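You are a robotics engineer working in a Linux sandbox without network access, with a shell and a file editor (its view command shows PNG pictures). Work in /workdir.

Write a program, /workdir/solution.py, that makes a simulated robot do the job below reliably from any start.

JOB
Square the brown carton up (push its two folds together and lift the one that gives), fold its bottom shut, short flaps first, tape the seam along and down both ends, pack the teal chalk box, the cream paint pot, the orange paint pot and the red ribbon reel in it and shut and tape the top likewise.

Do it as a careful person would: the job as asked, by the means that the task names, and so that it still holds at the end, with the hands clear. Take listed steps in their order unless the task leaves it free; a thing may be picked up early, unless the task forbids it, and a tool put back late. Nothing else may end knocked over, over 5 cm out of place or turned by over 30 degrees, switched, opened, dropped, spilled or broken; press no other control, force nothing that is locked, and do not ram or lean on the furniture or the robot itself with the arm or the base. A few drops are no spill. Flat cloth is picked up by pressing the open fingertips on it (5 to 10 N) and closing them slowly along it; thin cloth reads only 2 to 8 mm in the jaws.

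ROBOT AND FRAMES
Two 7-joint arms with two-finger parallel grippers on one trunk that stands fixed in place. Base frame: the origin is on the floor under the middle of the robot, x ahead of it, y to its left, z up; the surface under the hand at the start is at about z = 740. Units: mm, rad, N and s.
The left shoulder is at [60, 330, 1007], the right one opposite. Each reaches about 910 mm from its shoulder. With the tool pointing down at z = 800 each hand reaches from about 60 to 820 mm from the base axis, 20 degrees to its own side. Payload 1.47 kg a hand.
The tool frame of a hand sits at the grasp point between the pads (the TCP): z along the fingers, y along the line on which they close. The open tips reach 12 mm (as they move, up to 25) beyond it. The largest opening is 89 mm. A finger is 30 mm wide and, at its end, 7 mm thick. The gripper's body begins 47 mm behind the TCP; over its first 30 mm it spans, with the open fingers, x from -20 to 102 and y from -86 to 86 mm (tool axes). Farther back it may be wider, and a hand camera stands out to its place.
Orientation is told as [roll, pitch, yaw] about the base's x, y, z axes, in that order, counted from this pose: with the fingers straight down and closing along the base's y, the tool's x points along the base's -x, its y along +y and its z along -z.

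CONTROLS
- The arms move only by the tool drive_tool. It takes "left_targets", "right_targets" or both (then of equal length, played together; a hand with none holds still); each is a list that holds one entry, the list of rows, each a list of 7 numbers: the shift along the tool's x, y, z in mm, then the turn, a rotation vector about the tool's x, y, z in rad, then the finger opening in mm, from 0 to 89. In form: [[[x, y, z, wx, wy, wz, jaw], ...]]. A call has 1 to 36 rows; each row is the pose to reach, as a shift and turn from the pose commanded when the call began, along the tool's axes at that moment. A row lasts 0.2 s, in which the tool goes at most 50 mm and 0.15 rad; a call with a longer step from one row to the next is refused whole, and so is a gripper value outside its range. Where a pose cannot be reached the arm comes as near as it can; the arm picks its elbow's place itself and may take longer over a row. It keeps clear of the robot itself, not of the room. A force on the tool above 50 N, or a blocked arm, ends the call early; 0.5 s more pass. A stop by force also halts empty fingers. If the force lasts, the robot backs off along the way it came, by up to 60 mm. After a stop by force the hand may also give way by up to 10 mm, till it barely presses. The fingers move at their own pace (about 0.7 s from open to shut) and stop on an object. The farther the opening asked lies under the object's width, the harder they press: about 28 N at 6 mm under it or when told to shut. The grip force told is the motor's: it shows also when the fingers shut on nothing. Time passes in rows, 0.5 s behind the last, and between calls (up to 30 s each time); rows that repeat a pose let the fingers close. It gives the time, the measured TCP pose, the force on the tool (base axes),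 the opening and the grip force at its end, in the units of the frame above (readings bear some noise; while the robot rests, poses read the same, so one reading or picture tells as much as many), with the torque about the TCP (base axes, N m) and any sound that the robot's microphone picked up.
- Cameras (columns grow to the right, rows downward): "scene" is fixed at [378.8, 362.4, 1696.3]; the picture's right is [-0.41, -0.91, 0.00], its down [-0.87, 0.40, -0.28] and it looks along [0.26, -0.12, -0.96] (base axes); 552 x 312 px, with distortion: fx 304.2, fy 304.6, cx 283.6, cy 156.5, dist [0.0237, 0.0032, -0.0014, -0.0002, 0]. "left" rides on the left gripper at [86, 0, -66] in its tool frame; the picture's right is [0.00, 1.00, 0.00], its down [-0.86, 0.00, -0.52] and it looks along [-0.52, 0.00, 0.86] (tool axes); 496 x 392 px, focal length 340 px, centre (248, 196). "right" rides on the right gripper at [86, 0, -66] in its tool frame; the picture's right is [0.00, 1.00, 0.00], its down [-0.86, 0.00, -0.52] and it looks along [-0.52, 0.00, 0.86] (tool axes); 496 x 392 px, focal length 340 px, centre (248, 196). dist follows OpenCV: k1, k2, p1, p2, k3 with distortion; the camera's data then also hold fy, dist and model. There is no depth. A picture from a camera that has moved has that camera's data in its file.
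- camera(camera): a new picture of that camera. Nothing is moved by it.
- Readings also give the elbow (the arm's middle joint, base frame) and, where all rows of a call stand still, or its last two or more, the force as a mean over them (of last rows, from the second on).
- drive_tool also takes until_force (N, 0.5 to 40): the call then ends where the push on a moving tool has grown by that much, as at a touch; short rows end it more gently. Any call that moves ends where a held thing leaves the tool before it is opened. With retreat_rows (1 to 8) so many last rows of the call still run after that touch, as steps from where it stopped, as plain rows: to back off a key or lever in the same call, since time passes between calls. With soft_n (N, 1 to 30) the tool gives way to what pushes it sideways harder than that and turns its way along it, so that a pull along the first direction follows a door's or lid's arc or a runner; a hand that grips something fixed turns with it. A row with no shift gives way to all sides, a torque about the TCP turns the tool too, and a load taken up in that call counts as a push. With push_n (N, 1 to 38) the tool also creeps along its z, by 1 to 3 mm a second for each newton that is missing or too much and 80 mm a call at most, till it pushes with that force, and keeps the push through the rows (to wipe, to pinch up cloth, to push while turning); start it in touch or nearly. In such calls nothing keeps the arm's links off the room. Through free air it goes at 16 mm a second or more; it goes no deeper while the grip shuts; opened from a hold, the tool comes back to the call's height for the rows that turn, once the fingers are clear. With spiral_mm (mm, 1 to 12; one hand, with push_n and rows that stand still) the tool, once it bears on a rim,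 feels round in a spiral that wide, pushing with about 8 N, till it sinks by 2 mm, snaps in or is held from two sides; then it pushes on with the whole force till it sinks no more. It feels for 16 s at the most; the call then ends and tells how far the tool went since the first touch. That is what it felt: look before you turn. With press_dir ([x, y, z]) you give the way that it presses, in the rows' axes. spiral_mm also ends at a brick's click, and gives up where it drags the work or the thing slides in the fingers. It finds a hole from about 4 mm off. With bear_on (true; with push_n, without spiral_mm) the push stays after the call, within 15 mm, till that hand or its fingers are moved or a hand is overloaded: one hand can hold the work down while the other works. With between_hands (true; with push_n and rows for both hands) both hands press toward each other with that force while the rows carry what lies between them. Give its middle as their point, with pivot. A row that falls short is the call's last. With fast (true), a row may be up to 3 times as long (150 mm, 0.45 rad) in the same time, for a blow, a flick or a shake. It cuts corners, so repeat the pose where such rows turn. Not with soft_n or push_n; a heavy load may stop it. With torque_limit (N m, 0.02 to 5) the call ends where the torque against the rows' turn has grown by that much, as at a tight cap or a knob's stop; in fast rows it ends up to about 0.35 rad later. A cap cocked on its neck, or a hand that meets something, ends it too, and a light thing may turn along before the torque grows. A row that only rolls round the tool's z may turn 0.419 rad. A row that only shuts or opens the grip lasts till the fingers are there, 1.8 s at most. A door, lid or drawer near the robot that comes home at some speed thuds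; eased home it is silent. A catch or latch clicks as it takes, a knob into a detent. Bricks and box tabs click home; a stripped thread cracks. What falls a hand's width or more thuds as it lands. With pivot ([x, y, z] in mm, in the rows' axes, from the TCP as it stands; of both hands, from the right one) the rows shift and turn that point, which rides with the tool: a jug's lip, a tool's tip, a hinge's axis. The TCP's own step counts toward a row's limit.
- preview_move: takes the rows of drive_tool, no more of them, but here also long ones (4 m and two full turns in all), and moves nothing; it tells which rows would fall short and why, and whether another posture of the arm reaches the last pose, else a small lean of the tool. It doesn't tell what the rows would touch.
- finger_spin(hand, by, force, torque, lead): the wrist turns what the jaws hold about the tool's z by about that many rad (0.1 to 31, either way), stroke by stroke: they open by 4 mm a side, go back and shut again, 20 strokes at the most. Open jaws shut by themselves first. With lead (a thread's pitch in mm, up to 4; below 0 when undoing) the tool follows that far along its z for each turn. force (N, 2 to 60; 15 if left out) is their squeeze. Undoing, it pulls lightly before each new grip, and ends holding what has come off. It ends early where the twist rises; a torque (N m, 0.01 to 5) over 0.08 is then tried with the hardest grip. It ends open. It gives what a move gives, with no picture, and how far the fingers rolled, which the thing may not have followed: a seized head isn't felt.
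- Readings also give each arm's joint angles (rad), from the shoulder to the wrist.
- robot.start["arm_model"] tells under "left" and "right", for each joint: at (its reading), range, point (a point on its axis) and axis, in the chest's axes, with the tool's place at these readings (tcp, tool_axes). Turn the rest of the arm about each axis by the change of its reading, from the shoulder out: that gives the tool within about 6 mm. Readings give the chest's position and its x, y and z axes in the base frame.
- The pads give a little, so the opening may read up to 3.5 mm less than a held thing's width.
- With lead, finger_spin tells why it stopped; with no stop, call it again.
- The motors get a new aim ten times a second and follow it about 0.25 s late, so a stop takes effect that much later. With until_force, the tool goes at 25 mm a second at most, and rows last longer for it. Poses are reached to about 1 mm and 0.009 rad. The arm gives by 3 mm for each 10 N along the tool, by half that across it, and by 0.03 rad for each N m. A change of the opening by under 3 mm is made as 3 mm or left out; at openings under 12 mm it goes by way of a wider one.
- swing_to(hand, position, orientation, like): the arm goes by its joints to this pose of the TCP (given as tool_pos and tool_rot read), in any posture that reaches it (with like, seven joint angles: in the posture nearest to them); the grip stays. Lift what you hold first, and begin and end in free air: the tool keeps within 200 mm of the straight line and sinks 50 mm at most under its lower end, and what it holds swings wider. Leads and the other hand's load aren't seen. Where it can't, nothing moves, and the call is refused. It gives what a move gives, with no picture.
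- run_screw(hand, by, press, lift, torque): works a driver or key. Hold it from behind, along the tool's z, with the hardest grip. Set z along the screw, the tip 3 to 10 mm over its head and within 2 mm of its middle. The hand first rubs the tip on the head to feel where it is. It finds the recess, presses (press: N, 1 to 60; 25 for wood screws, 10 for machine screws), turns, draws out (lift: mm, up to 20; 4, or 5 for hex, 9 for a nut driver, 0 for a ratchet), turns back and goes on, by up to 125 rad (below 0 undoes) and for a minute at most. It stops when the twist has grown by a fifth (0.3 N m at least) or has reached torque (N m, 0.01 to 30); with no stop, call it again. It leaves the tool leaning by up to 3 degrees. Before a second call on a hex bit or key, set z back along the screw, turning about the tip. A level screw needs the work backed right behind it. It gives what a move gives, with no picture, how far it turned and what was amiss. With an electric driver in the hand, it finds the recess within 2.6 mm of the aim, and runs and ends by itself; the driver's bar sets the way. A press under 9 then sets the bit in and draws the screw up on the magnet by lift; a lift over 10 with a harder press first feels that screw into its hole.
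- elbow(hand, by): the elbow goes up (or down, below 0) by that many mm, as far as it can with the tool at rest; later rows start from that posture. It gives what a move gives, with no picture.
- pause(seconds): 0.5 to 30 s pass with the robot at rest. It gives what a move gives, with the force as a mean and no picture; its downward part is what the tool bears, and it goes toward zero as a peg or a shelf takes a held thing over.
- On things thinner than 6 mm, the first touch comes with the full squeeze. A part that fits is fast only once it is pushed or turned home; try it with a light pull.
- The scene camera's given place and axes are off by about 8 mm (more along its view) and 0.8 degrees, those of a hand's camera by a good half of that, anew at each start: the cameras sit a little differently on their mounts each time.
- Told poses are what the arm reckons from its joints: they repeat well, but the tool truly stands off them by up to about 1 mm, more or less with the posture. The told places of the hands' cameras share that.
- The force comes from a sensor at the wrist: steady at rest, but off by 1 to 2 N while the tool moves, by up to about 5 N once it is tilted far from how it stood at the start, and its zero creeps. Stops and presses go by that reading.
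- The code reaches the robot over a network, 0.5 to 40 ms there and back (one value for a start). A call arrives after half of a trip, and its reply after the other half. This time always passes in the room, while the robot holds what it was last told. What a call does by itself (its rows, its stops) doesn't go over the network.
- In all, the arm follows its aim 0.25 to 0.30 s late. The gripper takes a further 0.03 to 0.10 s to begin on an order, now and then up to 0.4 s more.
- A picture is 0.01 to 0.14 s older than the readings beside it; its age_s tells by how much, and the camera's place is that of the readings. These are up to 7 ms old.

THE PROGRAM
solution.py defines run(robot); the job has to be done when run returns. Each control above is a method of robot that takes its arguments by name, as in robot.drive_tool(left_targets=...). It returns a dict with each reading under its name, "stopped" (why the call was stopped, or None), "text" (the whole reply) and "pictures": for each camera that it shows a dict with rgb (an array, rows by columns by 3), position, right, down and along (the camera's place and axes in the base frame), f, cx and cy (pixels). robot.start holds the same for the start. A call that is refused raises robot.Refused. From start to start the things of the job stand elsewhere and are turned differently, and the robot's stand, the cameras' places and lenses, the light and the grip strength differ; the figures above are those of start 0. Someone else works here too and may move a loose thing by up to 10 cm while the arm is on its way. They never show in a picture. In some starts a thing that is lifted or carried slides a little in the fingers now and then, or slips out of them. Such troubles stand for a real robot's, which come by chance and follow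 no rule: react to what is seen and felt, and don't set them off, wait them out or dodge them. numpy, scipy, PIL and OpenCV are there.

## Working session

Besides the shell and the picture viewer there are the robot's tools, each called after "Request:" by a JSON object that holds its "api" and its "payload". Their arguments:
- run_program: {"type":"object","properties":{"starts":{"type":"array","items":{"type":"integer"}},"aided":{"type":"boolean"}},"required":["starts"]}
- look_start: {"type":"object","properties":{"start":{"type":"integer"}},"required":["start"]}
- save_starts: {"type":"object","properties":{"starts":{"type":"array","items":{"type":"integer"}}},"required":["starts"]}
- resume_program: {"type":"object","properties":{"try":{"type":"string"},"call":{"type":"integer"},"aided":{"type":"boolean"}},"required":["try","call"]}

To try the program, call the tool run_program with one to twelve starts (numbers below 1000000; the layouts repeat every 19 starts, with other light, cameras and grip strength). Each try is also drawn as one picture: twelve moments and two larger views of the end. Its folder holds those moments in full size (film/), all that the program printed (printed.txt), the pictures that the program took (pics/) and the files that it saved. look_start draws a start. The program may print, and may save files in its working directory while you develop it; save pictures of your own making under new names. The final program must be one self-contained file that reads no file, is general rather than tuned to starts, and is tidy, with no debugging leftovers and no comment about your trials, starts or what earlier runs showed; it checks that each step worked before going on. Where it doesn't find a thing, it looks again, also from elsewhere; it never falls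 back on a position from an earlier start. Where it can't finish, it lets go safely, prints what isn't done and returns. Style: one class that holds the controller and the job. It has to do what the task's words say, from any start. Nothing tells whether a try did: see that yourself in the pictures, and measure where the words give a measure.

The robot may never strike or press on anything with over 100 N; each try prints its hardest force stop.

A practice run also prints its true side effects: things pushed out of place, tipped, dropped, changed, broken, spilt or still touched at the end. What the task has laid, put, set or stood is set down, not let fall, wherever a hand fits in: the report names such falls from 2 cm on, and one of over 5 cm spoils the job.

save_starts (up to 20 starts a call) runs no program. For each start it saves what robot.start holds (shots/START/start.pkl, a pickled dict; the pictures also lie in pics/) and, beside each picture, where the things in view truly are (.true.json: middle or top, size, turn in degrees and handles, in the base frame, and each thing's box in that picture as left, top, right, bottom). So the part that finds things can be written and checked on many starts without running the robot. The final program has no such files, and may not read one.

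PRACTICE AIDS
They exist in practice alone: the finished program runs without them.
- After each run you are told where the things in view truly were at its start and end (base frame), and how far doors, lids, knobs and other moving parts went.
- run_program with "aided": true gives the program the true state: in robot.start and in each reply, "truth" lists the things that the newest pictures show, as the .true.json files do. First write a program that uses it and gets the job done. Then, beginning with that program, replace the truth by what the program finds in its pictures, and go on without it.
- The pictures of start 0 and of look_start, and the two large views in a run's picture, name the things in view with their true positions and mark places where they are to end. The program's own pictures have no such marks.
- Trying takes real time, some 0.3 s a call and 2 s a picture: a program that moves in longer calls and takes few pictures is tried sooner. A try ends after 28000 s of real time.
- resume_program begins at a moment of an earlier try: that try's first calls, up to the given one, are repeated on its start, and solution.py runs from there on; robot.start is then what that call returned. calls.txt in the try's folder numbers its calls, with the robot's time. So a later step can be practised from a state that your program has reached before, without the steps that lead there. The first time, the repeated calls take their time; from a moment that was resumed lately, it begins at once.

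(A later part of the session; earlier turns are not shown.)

```bash
cd /workdir && cat src/a_shapes.py src/c_room.py src/h_pack.py src/f_flaps.py
```

```text
# Shapes: each is a list of convex bodies (corner points, colour); one without a colour hides those before it.

LENGTH, WIDTH, HEIGHT, CARD = 220.0, 150.0, 96.0, 3.5
FLAP, FLAT = 75.0, 2.0
# The goods: colour, size, and place in the carton (-1 at its near end, 0 in its middle, 1 at its far end).
GOODS = {'teal chalk box': ('teal', (88, 50, 24), 0), 'cream paint pot': ('cream', (47, 47, 54), -1),
         'orange paint pot': ('orange', (47, 47, 54), 1), 'red ribbon reel': ('red', (54, 54, 31), 0)}
COLOURS = {'card': (0.46, 0.04), 'orange': (1.05, 0.07), 'red': (0.72, -0.35), 'teal': (-0.42, 0.19),
           'cream': (0.13, 0.03)}
CORNERS = np.array(list(itertools.product((0, 1), repeat=3)), float)


def brick(corner, *edges):
    return corner + CORNERS @ np.array(edges)


def drum(x, y, radius, low, high):
    return np.array([(x + radius * cos(a), y + radius * sin(a), z) for a in range(0, 360, 15) for z in (low, high)])


def placed(bodies, origin, rotation):
    return [(points @ rotation.T + origin, colour) for points, colour in bodies]


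def tube(corner=90.0, upper=(0, 0), lower=(0, 0)):
    """The carton about its middle: x along the long walls, z along the tube.

    corner is the angle between its walls; upper and lower tell how far the (short, long) flaps are folded.
    """
    slant = along(corner) * WIDTH
    ring = np.array([0 * X, X * LENGTH, X * LENGTH + slant, slant]) - (X * LENGTH + slant) / 2
    bodies = []
    for i, start in enumerate(ring):
        side = ring[(i + 1) % 4] - start
        forth = unit(side)
        out = vec(forth[1], -forth[0], 0)
        bodies.append(brick(start - Z * HEIGHT / 2, side, out * CARD, Z * HEIGHT))
        for up, folds in ((Z, upper), (-Z, lower)):
            fold = folds[1 - i % 2]
            hinge = start + forth * 3 + up * (HEIGHT / 2 - CARD * (i % 2))
            bodies.append(brick(hinge, side - forth * 6, (out * cos(fold) + up * sin(fold)) * CARD,
                                (up * cos(fold) - out * sin(fold)) * FLAP))
    return [(body, 'card') for body in bodies]


def lying_tube(values):
    """The carton on a long wall, at (x, y, yaw, corner angle); the flat blank is one such."""
    middle, u, v = axes(values, CARD + sin(values[3]) * WIDTH / 2)
    return placed(tube(values[3]), middle, np.column_stack([u, Z, -v]))


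def flat_blank(values):
    return lying_tube((*values, FLAT))


def standing_tube(values):
    """The carton on its open flaps, at (x, y, yaw, corner angle, folds of the short and long upper flaps)."""
    return placed(tube(values[3], values[4:6]), axes(values, WAIST[standing_tube])[0], turn(Z, values[2]))


def carton_on_end(values):
    """The carton on a short wall with its shut end ahead, at (x, y, yaw, corner angle)."""
    middle, u, v = axes(values, LENGTH / 2 + CARD)
    return placed(tube(values[3], (90, 90)), middle, np.column_stack([-Z, v, u]) @ turn(Z, 90 - values[3]))


def upright_carton(values):
    """The carton on its shut bottom; values as for the standing tube."""
    return placed(tube(values[3], values[4:6], (90, 90)), axes(values, WAIST[upright_carton])[0], turn(Z, values[2]))


WAIST = {standing_tube: 124.0, carton_on_end: 113.5, upright_carton: 51.5}
# How the walls and flaps may stand: the values that follow a shape's place.
OPEN, SHORT_FOLDED, FOLDED, TAPED = (90, 0, 0), (90, 65, 3), (90, 86, 42), (90, 90, 90)
FORMS = {lying_tube: [(82,), (60,), (40,), (20,), (FLAT,)], carton_on_end: [(90,)],
         standing_tube: [OPEN, SHORT_FOLDED, FOLDED, TAPED], upright_carton: [OPEN, SHORT_FOLDED, FOLDED, TAPED]}


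def good(name, tipped=False):
    """The shape of one of the goods, as a function of its place, and its size; it may lie tipped over."""
    colour, size, _ = GOODS[name]
    length, width, height = size
    if length > width:
        body = brick(-vec(*size) / 2, *np.diag(size))
    else:
        body = drum(0, 0, width / 2 - 0.5, -height / 2, height / 2)
    if tipped:
        rotation = turn(Y if height > width else X, 90)
        body, size = body @ rotation.T, np.abs(rotation @ size).round()
    return lambda place: placed([(body, colour)], axes(place, size[2] / 2)[0], turn(Z, place[2])), size


# The tape gun in its own axes: x from the handle to the roller, z along the roller.
GUN_HUB = vec(35.7, 10.3, 0)
GUN = [(drum(*GUN_HUB[:2], 53.3, -23, 24.5), 'orange'), (drum(*GUN_HUB[:2], 36.1, 24.4, 24.9), 'red'),
       (brick(vec(-152, -27.2, -16), X * 128, Y * 21.4, Z * 31), 'red')]
GUN_PLATE = (np.array([(-38, -33, -28), (-38, 23, -28), (68, 23, -28), (144, -46, -28), (137, -53, -28)], float), None)
# Points on the roll and on the handle that show however the gun lies.
GUN_MARKS = [(np.array([GUN_HUB + along(a) * 48 for a in range(30, 151, 15)]), 'orange'),
             (np.array([(x, -17, 0) for x in range(-145, -45, 12)], float), 'red')]
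GUN_HEIGHT = 29.0
ROLLER, NOSE, GUN_GRIP, HANDLE_END = vec(141.5, -51, 0), vec(150, -17, -29), vec(-48, -17, 1), vec(-120, -17, 0)
GUN_SEAT = (vec(-55, -17, -2), tool(0, 45))
# The ways in which the gun rests, by its roll about the handle: how far its nose is raised, and its height.
GUN_RESTS = {0: (0, GUN_HEIGHT), 180: (4, 27), 90: (7, 45), -90: (21, 50)}


def lying_gun(place, rest=0, bodies=None):
    """The gun in one of its rests, or other bodies that are given in its axes."""
    pitch, height = GUN_RESTS[rest]
    bodies = bodies or {0: GUN, 180: [GUN[0], GUN[2], GUN_PLATE]}.get(rest, [GUN[0], GUN[2]])
    return placed(bodies, axes(place, height)[0], turn(Z, place[2]) @ turn(Y, -pitch) @ turn(X, rest))


def handle_end(place, rest=0):
    """Where the hand takes the gun to bring it back after a fall."""
    return axes(place, 31)[0] + turn(Z, place[2]) @ turn(X, rest) @ HANDLE_END * (1, 1, 0)


def gun_balls(place, rest):
    """Balls on the table that make up the lying gun's footprint."""
    balls = np.array([(*GUN_HUB, 54), (*ROLLER, 13), (100, -25, 0, 25), (-140, -17, 0, 12), (-80, -17, 0, 12)])
    balls[:, :3] = axes(place)[0] + balls[:, :3] @ (turn(Z, place[2]) @ turn(X, rest)).T * (1, 1, 0)
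    return balls


def gun_frame(u, slope):
    """The gun's axes with its roller across u and its handle raised by slope from the direction against u."""
    x = u * cos(slope) - Z * sin(slope)
    y = u * sin(slope) + Z * cos(slope)
    return np.column_stack([x, y, np.cross(x, y)])


def gun_pose(seat, roller, u, slope):
    """The way point that puts the roller at a point; seat is the tool's pose in the gun's axes."""
    basis = gun_frame(u, slope)
    return roller + basis @ (seat[0] - ROLLER), basis @ seat[1], 0


# How far the blank slides while it opens.
SLIDE = 90.0
# The height of the carton's floor, and the hand's lean and yaw at each place in the carton.
FLOOR = 2 * CARD
STANCES = {-1: (-20, 0), 0: (8, -40), 1: (-20, -180)}

    def steps_across(self, views, middles, runs, normal):
        """Steps in lightness across lines on the table, and where they lead from bare table to something grey."""
        points = middles[:, None] + runs
        sides = [np.concatenate([np.dstack([
            self.sample(view['tint'][..., i].copy(), self.project(view, points + normal * side)) for i in range(3)])
            for view in views], axis=1) for side in (-18, -5, 5, 18)]
        usable = np.all([np.abs(side[..., 0]) < 0.15 for side in sides], axis=0)
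        usable &= (sides[1][..., 2] > -0.8) & (np.abs(sides[0][..., 2] - sides[1][..., 2]) < 0.1)
        return np.nan_to_num(sides[2][..., 2] - sides[1][..., 2]), usable

    def table_front(self, views, inside):
        """The x of the table's front edge, looked for from a point on the table."""
        xs = np.arange(inside, 100, -2)
        step, usable = self.steps_across(views, np.outer(xs, X) + Z * TABLE, np.outer(range(-300, 420, 8), Y), -X)
        scores = (usable & (np.abs(step) > 0.08)).sum(axis=1) / (usable.sum(axis=1) + 40)
        first = np.argmax(scores > 0.6 * scores.max())
        return float(xs[first + 2]) if scores.max() > 0.25 and first < len(xs) - 2 else None

    def table_side(self, views, front):
        """The y of the dark gap between the table and the wall."""
        ys = np.arange(340, 760, 2)
        step, usable = self.steps_across(views, np.outer(ys, Y) + Z * TABLE,
                                         np.outer(front + np.arange(20, 480, 5), X), Y)
        scores = (np.clip(-step, -0.15, 0.15) * usable).sum(axis=1) / (usable.sum(axis=1) + 20)
        return float(ys[scores.argmax()]) if scores.max() > 0.02 else None

    def leaflet_foot(self, views, front, y):
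        """The middle and the yaw of the leaflet's lower edge, looked for about this y."""
        xs, best = front + np.arange(330, 600, 3), (0.2, None)
        for yaw, aside in itertools.product(range(-18, 19, 2), range(-90, 91, 30)):
            step, usable = self.steps_across(views, np.outer(xs, X) + vec(0, y + aside, TABLE),
                                             np.outer(range(-204, 205, 12), along(yaw + 90)), along(yaw))
            marked = usable & (step > 0.15)
            scores = (marked.sum(axis=1) - (usable & ~marked).sum(axis=1) / 2) / 50
            if scores.max() > best[0]:
                best = (scores.max(), (float(xs[scores.argmax()]), y + aside, yaw))
        return best[1]

    # Packing

    def grip_height(self, name):
        length, width, height = self.sizes[name]
        return np.clip(height - 6, 30, 38 if length > width else 48)

    def packing_way(self, name, slot, place, floor=FLOOR):
        """The hand where it lets go of one of the goods in a carton at this place."""
        length, width, _ = self.sizes[name]
        point, u, _ = axes(place, floor + self.grip_height(name))
        lean, yaw = STANCES[slot]
        return point + u * slot * (LENGTH - length - 15) / 2, tool(place[2] + yaw, lean), width + (4 if slot else 6)

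    def grasps(self, name, slot, place, step):
        """Options for gripping one of the goods at a place as it is held in the carton."""
        length, width, _ = self.sizes[name]
        for yaw in (place[2], place[2] + 180) if length > width else range(0, 360, step):
            way = (axes(place, self.grip_height(name))[0], tool(yaw, STANCES[slot][0]), width + 18)
            yield way, abs(wrap(yaw)) / 45, [], {'left': [way, raised(way, 110)]}

    def draw_in(self, name, slot):
        """Slides one of the goods to where the hand can take it."""
        length, width, height = self.sizes[name]
        place, options = self.places[name], []
        for bearing, distance in itertools.product(range(0, 360, 24), (45, 70, 100, 130)):
            by = along(bearing) * distance
            swept = [self.rim_balls(place + by * part, length, width) * (1, 1, 1, -8) for part in (0.4, 0.7, 1)]
            options += [(by, cost + distance / 20, swept, ways) for _, cost, _, ways in
                        self.grasps(name, slot, place + by, 45) if place[0] + by[0] > self.front + 45]
        self.slide('left', name, axes(place, height)[0], self.choose(options, self.around(name), 24)[0])

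    def pick(self, name, slot):
        for _ in range(8):
            way, room = self.choose(self.grasps(name, slot, self.places[name], 10), self.around(name))
            if room < 7:
                self.find(name)
                if self.choose(self.grasps(name, slot, self.places[name], 10), self.around(name))[1] < 7:
                    self.draw_in(name, slot)
                continue
            size = tuple(self.sizes[name])
            place = self.spot(name, self.look(1000, left=raised(way, 110)))
            if place is None or np.linalg.norm((place - self.places[name])[:2]) > 12 or size != tuple(self.sizes[name]):
                self.find(name)
                continue
            self.places[name] = place
            way, _ = self.choose(self.grasps(name, slot, place, 10), self.around(name))
            self.fly(left=raised(way, 50))
            if self.move('left', way, step=5, until_force=5):
                self.grip('left', 0)
                if abs(self.width('left') - size[1]) < 6:
                    self.held['left'], self.taken = (name, self.width('left')), way
                    self.shift('left', Z * 30, step=6, rest=2)
                    return
                self.grip('left', way[2])
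            self.shift('left', Z * 80, step=15)
            self.find(name)
        raise Unfinished(f"the {name} couldn't be picked up")

    def set_down(self, way, higher=0.0):
        """Lowers what the left hand holds, which may have slid or may land higher, until it stands, and lets go."""
        self.ensure(self.move('left', (way[0] + Z * (higher + 28),), step=10, until_force=5), "something is in the way")
        self.touch('left', -Z * (higher + 36), 2.5)
        self.release(way[2])

    def release(self, opening):
        del self.held['left']
        self.grip('left', opening)
        self.move('left', (vec(*self.aim['left'][0][:2], 1000),), step=15)

    def contents(self):
        """Looks into the carton; for each of the goods in it, the points (along, across) of the floor that it hides."""
        middle, u, v = axes(self.carton, 30)
        grid = np.mgrid[-104:105:4, -68:69:4].reshape(2, -1).T
        view, = self.overhead('left', *self.carton[:2], 400)
        pixels = self.project(view, middle + grid @ np.array([u, v]))
        hidden = {name: grid[self.sample(self.patches(view, colour), pixels, 0) > 0] for name, (colour, _, _) in GOODS.items()}
        return {name: points for name, points in hidden.items() if len(points) > 45}

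    def put_in(self, name, contents):
        """Sets one of the goods on its place in the carton or, if something has fallen there, on the lowest one."""
        length, _, _ = self.sizes[name]

        def filling(slot):
            middle = (slot * (LENGTH - length - 15) / 2, 0)
            return max([0] + [self.sizes[other][2] for other, points in contents.items()
                              if (np.linalg.norm(points - middle, axis=1) < length / 2).sum() > 8])

        slot = min(STANCES, key=lambda slot: filling(slot) + 10 * (slot != GOODS[name][2]))
        self.pick(name, slot)
        way = self.packing_way(name, slot, self.carton)
        self.ensure(self.fly(1000, 0.8, left=(vec(*way[0][:2], 1000), way[1], 0)), f"the {name} can't be brought over the carton")
        self.check_carton('right')
        self.set_down(way, filling(slot))

    def pack(self):
        self.bring_to_station()
        self.fly(1080, right=viewpoint(axes(self.carton, 80)[0], -85, 42, 450))
        contents = self.contents()
        for name in GOODS:
            if name not in contents and name in self.places:
                self.put_in(name, contents)
                contents = self.contents()
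                self.ensure(name in contents, f"the {name} isn't in the carton")
            self.places.pop(name, None)
        self.find_carton(self.shape, self.carton)

    # The whole job

    def let_go(self):
        """Puts back what the hands hold and takes them clear."""
        self.sync()
        if 'left' in self.held:
            self.fly(1000, 0.8, left=(*raised(self.taken, 100)[:2], 0))
            self.move('left', (self.taken[0] - Z * 5,), step=3, until_force=3)
            self.release(self.taken[2])
        if self.aim['left'][0][2] < 1000:
            self.shift('left', Z * 60, step=15)
        if 'right' in self.held:
            self.put_gun_back()

    def attempt(self, step):
        """Does a step; after trouble it lets go, looks for the carton afresh and tries again."""
        for left in range(7, -1, -1):
            try:
                if left < 7 and self.shape:
                    self.let_go()
                    self.find_carton_afresh()
                return step()
            except (Unfinished, self.robot.Refused):
                if not left:
                    raise

    def work(self):
        steps = [('finding the things', self.survey), ('squaring the carton up', self.square_up),
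                 ('standing it up', self.stand_up),
                 ('shutting the bottom', self.shut), ('taping the bottom', self.tape),
                 ('turning it over', self.turn_over), ('packing', self.pack),
                 ('shutting the top', self.shut), ('taping the top', self.tape)]
        for index, (_, step) in enumerate(steps):
            try:
                self.attempt(step)
            except (Unfinished, self.robot.Refused) as trouble:
                print(f'Stopped: {trouble}. Not done: ' + ', '.join(name for name, _ in steps[index:]) + '.')
                break
        with contextlib.suppress(Unfinished, self.robot.Refused):
            self.let_go()
            self.park(*HANDS)


def run(robot):
    CartonJob(robot).work()
    # Folding the flaps

    def fold_flaps(self):
        """Folds the short flaps and holds them down while the long ones are folded over them."""
        top, u, v = axes(self.carton, WAIST[self.shape] + HEIGHT / 2)
        yaw = self.carton[2]

        def far_short(fold, lever, off=0.0, lift=0.0):
            """The left hand's far finger draws the flap in; its near finger ends on the other short flap."""
            rotation = tool(yaw - 90, 10)
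            point = (top + u * LENGTH / 2 + v * 30 + Z * (lift - CARD) + (Z * cos(fold) - u * sin(fold)) * lever
                     + (u * cos(fold) + Z * sin(fold)) * (CARD + off))
            return point - u * 44.5 - rotation @ vec(-15, 0, tip_reach(89)), rotation, 89

        def near_short(fold, lever, off=0.0, lift=0.0):
            hinge = top - u * LENGTH / 2 - v * 15 + Z * (lift - CARD)
            return on_flap(hinge, -u, fold, lever, turn(u, 10) @ palm_frame(-u, 30), 0, off)

        def right_edge(fold, sunk=0.0):
            """The fingers' ends bear on the flap's edge, which keeps the carton from sliding."""
            edge = (Z * cos(fold) + v * sin(fold)) * (FLAP + 1 - sunk) + (Z * sin(fold) - v * cos(fold)) * CARD
            return top - v * WIDTH / 2 - u * 84 + edge - palm_frame(-v, 30) @ vec(2, 0, tip_reach(0)), palm_frame(-v, 30), 0

        def right_long(fold, lever, off=0.0, lift=0.0):
            return on_flap(top - v * WIDTH / 2 - u * 84 + Z * lift, -v, fold, lever, palm_frame(-v, 30), 0, off)

        def left_long(fold, lever, off=0.0, lift=0.0):
            rotation = frame(-Z * cos(30) - v * sin(30), u)
            return on_flap(top + v * WIDTH / 2 - u * 80 + Z * lift, v, fold, lever, rotation, 0, off)

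        self.approach(1060, left=far_short(0, 68, 10, 90), right=near_short(0, 60, 15, 90))
        self.feel_down((far_short(0, 68, 10), near_short(0, 60, 12)))
        stages = ((0, 68, 0, 60), (8, 66, 10, 56), (16, 64, 22, 52), (26, 63, 36, 48), (38, 62, 52, 44),
                  (50, 62, 68, 42), (62, 63, 84, 40), (78, 64, 94, 40), (96, 65, 96, 40))
        self.move_both(*((far_short(*stage[:2]), near_short(*stage[2:])) for stage in stages), step=5)
        self.move('right', near_short(96, 40, 30), near_short(96, 20, 100), step=25)
        self.fly(right=(right_edge(0)[0] + Z * 60 - v * 120, *right_edge(0)[1:]))
        self.move('right', raised(right_edge(0), 50), raised(right_edge(0), 8), step=25, rest=2)
        zero = self.force('right')
        self.move('right', raised(right_edge(0), 1), step=4)
        self.ensure(self.press('right', -Z, 5, 0.4, zero, 2), "the long flap isn't where it should be")
        sunk = self.aim['right'][0][2] - right_edge(0)[0][2] + 2
        self.move('right', *(raised(right_edge(fold, 3.5), sunk) for fold in range(4, 49, 4)), step=4)
        self.move('left', far_short(96, 65, 0, 40), (far_short(96, 65, 0, 110)[0] + v * 30,), step=20)
        self.move('right', *(right_long(*stage) for stage in ((56, 62), (64, 55), (75, 50), (91, 50))), step=5)
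        self.move('left', left_long(0, 68, 25, 60), left_long(0, 68, 12))
        spiral = ((0, 68), (8, 65), (16, 62), (24, 59), (32, 56), (42, 53), (52, 51), (62, 50), (75, 50), (91, 50))
        self.move('left', *(left_long(*stage) for stage in spiral), step=5, rest=2)
        self.move_both(*((left_long(*stage), right_long(*stage))
                         for stage in ((70, 50), (45, 50), (30, 50, 10), (30, 50, 30, 60))), step=10)

    def shut(self):
        self.bring_to_station()
        if self.carton[5] < 28:
            self.fold_flaps()
            self.find_carton(self.shape, *((*self.carton[:3], *form) for form in (FOLDED, SHORT_FOLDED)),
                             spread=(15, 15, 6, 2, 5, 10))
            self.ensure(self.carton[5] > 28, "the flaps didn't fold")

    def hold_flaps(self):
        """Closes the left hand's fingers on both long flaps until they lie flat, and presses on them."""
        top, u, _ = axes(self.carton, WAIST[self.shape] + HEIGHT / 2)
        rotation = tool(self.carton[2], 25)

        def closing(fold):
            opening = min(89.0, WIDTH - 2 * (58 * sin(fold) - CARD * cos(fold)))
            point = top - u * 80 + Z * (58 * cos(fold) + CARD * sin(fold))
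            return point - rotation @ vec(-15, 0, tip_reach(opening)), rotation, opening

        self.approach(1080, left=(*raised(closing(40), 90)[:2], 89))
        zero = self.force('left')
        self.ensure(self.move('left', (*closing(40)[:2], 89), step=5, until_force=7), "the long flaps stand too high")
        self.move('left', *(closing(fold) for fold in range(42, 91, 4)), step=4)
        self.press('left', -Z, 16, 0.5, zero)
```

```bash
cd /workdir && ls dev; cat dev/mkdev.sh; cat dev/hook.py | head -220
```

```text
an.py
base.py
c1.py
col.py
e1.py
e10.py
e11.py
e12.py
e13.py
e14.py
e15.py
e16.py
e17.py
e18.py
e19.py
e2.py
e20.py
e21.py
e22.py
e23.py
e24.py
e25.py
e26.py
e27.py
e3.py
e4.py
e5.py
e6.py
e7.py
e8.py
e9.py
ed.py
gl.sh
hook.py
lg.sh
lgs.sh
mk.sh
mkdev.sh
mont.py
mv.sh
off.py
pk.py
shut.py
t1.py
t10.py
t11.py
t12.py
t13.py
t14.py
t15.py
t16.py
t17.py
t18.py
t19.py
t2.py
t20.py
t21.py
t22.py
t23.py
t24.py
t25.py
t26.py
t27.py
t28.py
t29.py
t3.py
t30.py
t31.py
t32.py
t33.py
t4.py
t5.py
t6.py
t7.py
t8.py
t9.py
vis.py
#!/bin/bash
# mkdev.sh 'python body of run(robot)'
cd /workdir; for f in src/*.py; do cat $f; done > solution.py; cat dev/hook.py >> solution.py
python3 - "$1" <<'P' >> solution.py
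import sys
print('def run(robot):'); print('    try:')
for l in sys.argv[1].split('\n'): print('        '+l)
print('    except Exception: log(*[l for l in traceback.format_exc().split(chr(10)) if chr(94) not in l][-5:])')
P
python3 -m py_compile solution.py

import types, builtins, pickle, time, sys, traceback
np.set_printoptions(precision=1, suppress=True, linewidth=200)
def log(*a):
    with open('log.txt', 'a') as f: builtins.print(*a, file=f)
def caller():
    f = sys._getframe(2); out = []
    while f and len(out) < 2:
        n = f.f_code.co_name
        if n not in ('play', 'move', 'move_both', 'shift', 'note', 'fly', 'look', 'wrapped', 'touch', 'press', 'grip', '<listcomp>', '<genexpr>', 'roll'): out.append(n)
        f = f.f_back
    return '<'.join(out)
I = lambda v: np.round(v).astype(int)
class Dev(CartonJob):
    verbose = ()
    def __init__(s, robot):
        s.n = 0; s.truth = {}; s.lt = []; s.np = 0
        s.keep(robot.start)
        super().__init__(robot)
        inner = robot.swing_to
        def swing_to(**k):
            q = s.joints(k['hand'])
            try: r = inner(**k)
            except robot.Refused as e: log('  #%d REFUSED' % s.n, k['hand'], I(q * 10), I(vec(*k['like']) * 10), str(e)[:90]); raise
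            if np.abs(vec(*r[k['hand'] + '_joint angles']) - k['like']).max() > .15: log('  #%d SWING' % s.n, k['hand'], I(q * 10), I(vec(*k['like']) * 10), I(vec(*r[k['hand'] + '_joint angles']) * 10))
            return r
        s.robot = types.SimpleNamespace(**{n: getattr(robot, n) for n in ('start', 'drive_tool', 'camera', 'Refused', 'pause', 'elbow', 'preview_move')}, swing_to=swing_to)
    def keep(s, rep):
        s.lt = rep.get('truth') or []
        for t in s.lt: s.truth[t['name']] = t
    def note(s, rep):
        s.n += 1; s.keep(rep); who = caller()
        if rep.get('stopped') and 'as much as was asked' not in rep['stopped']: log('  #%d STOP' % s.n, who, rep['stopped'][:90])
        for l in rep['text'].split('\n'):
            if 'out of reach' in l: log('  #%d SHORT' % s.n, who, l[:5], l[l.find('row'):][:130])
        for k in rep:
            if 'hardest' in k and rep[k] != s.__dict__.get('hard'): s.hard = rep[k]; log('  #%d >>' % s.n, who, k, rep[k], I(vec(*rep['left_elbow'])), I(vec(*rep['right_elbow'])))
        r = super().note(rep)
        if 'lay_tape' in who: s.__dict__.setdefault('rips', []).append({None: '.'}.get(rep.get('heard') or None) or ''.join(w[0] for w in rep['heard'].split(', ')) + ' '); s.q1 = max(s.__dict__.get('q1', 0), abs(s.joints('right')[0]))
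        if s.side:
            m = s.wall_room(s.joints('left'))
            if m < 20: log('  #%d WALL %.0f' % (s.n, m), who, I(s.joints('left') * 10), I(s.pose('left')[0]))
        if 'set_elbow' in who: s.swings = s.__dict__.get('swings', 0) + 1
        big = max(np.linalg.norm(s.force(h)) for h in HANDS) > 32
        if big or any(v in who for v in s.verbose) or (rep.get('heard') and 'rip' not in rep['heard']):
            log('  #%d' % s.n, who[:12], 'S' if rep['stopped'] else '', *['%s%s F%s w%.0f' % (h[0], I(s.pose(h)[0]), s.force(h), s.width(h)) for h in HANDS], rep.get('heard') or '', s.cs())
        return r
    def cs(s):
        T = {t['name']: t for t in s.lt}; c = T.get('brown carton')
        a = ' '.join('%s%s=%.0f' % (n[13], {'bott': 'B', 'top ': 'T', 'wall': 'W'}[n.split(' ', 3)[3][:4]], t['now']) for n, t in sorted(T.items()) if 'now' in t and n.startswith('brown carton') and abs(t['now']) >= 1 and 'back wall' not in n and 'right wall' not in n)
        return ('C%s y%d t%d ' % (I(c['centre']), c['yaw'], c['tilt']) if c else '') + a
    def view(s, hand):
        rep = s.robot.camera(camera=hand); s.n += 1; s.keep(rep); p = rep['pictures'][hand]
        pickle.dump((dict(p), s.lt, {k: v for k, v in s.now.items() if k.startswith(('left', 'right'))}, s.mount, s.grey), open('v_%03d%s.pkl' % (s.n, hand[0]), 'wb'))
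        return s.develop(hand, p)
    def fit(s, shape, *a, **k):
        r = super().fit(shape, *a, **k); s.share = r[1]; s.last = r[0]; s.__dict__.setdefault('shares', []).append(round(float(r[1]), 2)); return r
    def unwind(s, hand):
        q = s.joints(hand); n = s.n; super().unwind(hand)
        if s.n > n: log('  #%d UNWIND' % s.n, hand, I(q * 10), I(s.joints(hand) * 10))
    def belied(s, *a):
        s.bel = super().belied(*a); return s.bel
    def locate(s, *a, **k):
        s.shares = []; return super().locate(*a, **k)
    def state(s):
        pickle.dump({k: (v.__name__ if k == 'shape' and v else v) for k, v in s.__dict__.items() if k not in ('earlier', 'robot', 'now', 'lt', 'truth', 'move', 'move_both', 'fly', 'play')}, open('s_%03d.pkl' % s.n, 'wb'))
def spy(name, show):
    inner = getattr(CartonJob, name)
    def wrapped(s, *a, **k):
        try: r = inner(s, *a, **k)
        except Exception as e:
            if not getattr(e, 'told', 0): log('#%d' % s.n, name, 'RAISED', repr(e), '%.2f %.2f' % (s.__dict__.get('share', 0), s.__dict__.get('bel', 0)), s.cs()); e.told = 1
            raise
        log('#%d' % s.n, name, *show(s, r, *a)); s.state(); return r
    setattr(Dev, name, wrapped)
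def thing(s, name):
    t = s.truth.get('red tape gun' if 'gun' in name else name)
    return (I(t['centre']), t.get('yaw'), t.get('tilt')) if t else None
def err(s, name):
    t = s.truth.get('red tape gun' if 'gun' in name else name); p = s.places.get(name)
    return None if t is None or p is None else '%s%s' % (name[:3], I(np.r_[p[:2] - t['centre'][:2], wrap(2 * (p[2] - t['yaw'])) / 2 if name[:3] in ('tap', 'tea') else 0]))
def seat_truth(s):
    g = [t for t in s.lt if t['name'] == 'red tape gun']
    if not g: return None
    p, R = s.pose('right'); c = R.T @ (vec(*g[0]['centre']) - p); h = R.T @ (vec(*g[0]['handles'][0]) - p); d = c - h
    ga = math.degrees(math.atan2(d[2], d[0])); RG = tool(0, ga)
    return '%.1f %s' % (ga, (-RG @ c + vec(-93.8, -17, 0) - RG @ h) / 2)
spy('survey', lambda s, r: (s.carton, s.front, s.side, s.leaflet, *[err(s, n) for n in s.places]))
spy('find_carton', lambda s, r, *a: (s.shape.__name__, s.carton, s.shares, s.cs()))
spy('place_for_blank', lambda s, r: (r,))
spy('place_for_carton', lambda s, r: (r,))
spy('take_folds', lambda s, r: (r and round((r[1] - r[0]) @ along(s.carton[2])),))
spy('carry', lambda s, r, *a: (True, I(s.joints('left') * 10), I(s.joints('right') * 10), 'swings', s.__dict__.get('swings')))
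spy('find', lambda s, r, n: (n, r, err(s, n), *((s.gun_rest, thing(s, n)) if 'gun' in n else (s.sizes[n], thing(s, n)))))
spy('take_gun', lambda s, r: (s.places['tape gun'], seat_truth(s)))
spy('measure_seat', lambda s, r: (s.seat[0], '%.1f' % math.degrees(math.atan2(s.seat[1][0, 2], -s.seat[1][2, 2])), '%.2f' % s.share, 'true', seat_truth(s), I(s.joints('right') * 10)))
spy('put_gun_back', lambda s, r: (thing(s, 'gun'),))
spy('is_taped', lambda s, r, *a: (np.round(s.shown, 2).tolist(),))
spy('check_carton', lambda s, r, *a: ('%.2f' % s.bel,))
for n in ('flip_gun', 'drag_gun', 'slide', 'upset_gun', 'fetch_gun'): spy(n, lambda s, r, *a: (s.gun_rest, thing(s, 'gun'), s.cs()[:20]))
spy('let_go', lambda s, r: ())
for n in ('square_up', 'stand_up', 'shut', 'tape', 'turn_over', 'pack'): spy(n, lambda s, r: ('OK',))
spy('pick', lambda s, r, n, *a: (n, s.width('left'), I(s.joints('left') * 10)))
spy('put_in', lambda s, r, n, *a: (n, thing(s, n), s.cs()))
spy('contents', lambda s, r: ({n[:3]: (len(p), *I(p.mean(0)).tolist()) for n, p in r.items()}, [(t['name'][:3], t['tilt']) for t in s.lt if t['name'] in GOODS and t['tilt'] > 3]))
for n in ('fold_flaps', 'hold_flaps'): spy(n, lambda s, r: (s.cs(),))
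spy('lay_tape', lambda s, r: (''.join(s.__dict__.pop('rips')), 'q1=%.1f' % s.__dict__.pop('q1')))
def restore(j, path):
    d = pickle.load(open(path, 'rb')); d['shape'] = globals().get(d['shape']); j.__dict__.update(d)
def resumed(robot, run, n):
    robot.start['arm_model'] = pickle.load(open('/workdir/sv/%s/start.pkl' % (int(run.split('start')[1]) % 19), 'rb'))['arm_model']
    j = Dev(robot); restore(j, '/workdir/runs/%s/s_%03d.pkl' % (run, n)); return j
def split_moves(j):
    mv, mb = j.move, j.move_both
    def move(hand, *ways, **k): return all([mv(hand, w, **k) for w in ways])
    def move_both(*pairs, **k): return all([mb(p, **k) for p in pairs])
    j.move, j.move_both = move, move_both
def drops(j, kinds):
    for kind, part in kinds:
        j.park('left'); j.take_gun()
        goal = j.roller_way(145, -55, 88, -130) if kind == 'out' else j.roller_way(40, 50, 80, -170)
        rows = j.flight('right', goal, 1000, 0.6); rows = rows[:max(2, int(len(rows) * part))]
        j.held.clear(); j.play({'right': rows}); p = j.pose('right')[0]; j.grip('right', 89); j.robot.pause(seconds=2); j.n += 1
        j.places['tape gun'] = vec(p[0], p[1], 0); log('DROP', kind, part, I(p))
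        j.attempt(lambda: (j.find_carton_afresh(), j.park('left'), j.fetch_gun(), j.find_carton_afresh())); j.gun_home = None; j.shut()
def prefix(j):
    for step in (j.survey, j.square_up, j.stand_up, j.shut): j.attempt(step)
def trace(j, hand='right', n=4):
    pl = j.play
    def play(paths, **k):
        if len(paths) > 1 or j.width(hand) > 30 or 'flip' not in ''.join(f.name for f in traceback.extract_stack()): return pl(paths, **k)
        rows = paths[hand]; m = n * 3 if k else n
        for i in range(0, len(rows), m):
            r = pl({hand: rows[i:i + m]}, **k); log(i, I(j.pose(hand)[0][:2]), gunrel(j), I(j.joints('right')[4:6] * 10))
            if not r: return r
        return True
    j.play = play
def gunrel(j):
    g = j.truth['red tape gun']; p, R = j.pose('right')
    c = R.T @ (vec(*g['centre']) - p); h = R.T @ (vec(*g['handles'][0]) - p)
    d = unit((c - h)[[0, 2]]); e = vec(d[1], -d[0]); r = -h[[0, 2]]
    k = [vec(x, 25) + r for x in (-14, 14)]
    return 'z%d al %.0f ac %.0f rho %.0f tips %s tilt %s F%s w%.1f' % (p[2] - TABLE, r @ d - 93.8, r @ e, math.degrees(math.atan2(d[0], d[1])), [(round(a @ d - 93.8), round(a @ e)) for a in k], g['tilt'], I(j.force('right')), j.width('right'))
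def pivot_test(j):
    for dz, lean, jaw in ((0, 0, 0), (9, 0, 0), (16, 0, 0), (3, -36, 0), (10, -36, 0)):
        place = j.find('tape gun'); g = j.truth['red tape gun']; log('TEST', dz, lean, place, j.gun_rest, g['centre'], g['handles'])
        end, u = handle_end(place, 180) + Z * dz, along(place[2]); way = (end, tool(place[2] + 180, lean), 50)
        j.fly(1000, right=raised(way, 60)); j.move('right', way, step=4, until_force=6); j.grip('right', jaw); log(gunrel(j))
        for a in (15, 30, 45, 60, 75, 45, 15, 0):
            j.move('right', (end + u * 268 * (1 - cos(a)) + Z * (268 * sin(a) - 31 * (1 - cos(a))),), step=8); log(a, gunrel(j))
        j.grip('right', 56); j.shift('right', Z * 80)

def trace2(j):
    mv, fl = j.move, j.fly
    def show(tag):
        if 'right' in j.held and 'flip_gun' in ''.join(f.name for f in traceback.extract_stack()): log(' ', tag, gunrel(j), I(j.joints('right') * 10))
    def move(hand, *ways, **k):
        for w in ways:
            r = mv(hand, w, **k); show('m')
            if not r: return r
        return True
    def fly(*a, **k):
        r = fl(*a, **k); show('f'); return r
    j.move, j.fly = move, fly
def flips(j, count):
    j.park('left'); j.gun_home = j.find('tape gun')
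    for _ in range(count):
        def reverse():
            def goal():
                j.gun_rest, r = 180, j.gun_rest; g = CartonJob.gun_goal(j); j.gun_rest = r; return g
            Dev.gun_goal = lambda s: goal()
            try:
                for _ in range(5):
                    away = j.find('tape gun') - goal()
                    if j.gun_rest: return
                    there = np.linalg.norm(away[:2]) < 25 and abs(wrap(away[2])) < 12
                    j.regrip_gun(there)
            finally: del Dev.gun_goal
        j.attempt(reverse); log('REVERSED')
        j.attempt(j.fetch_gun)
```

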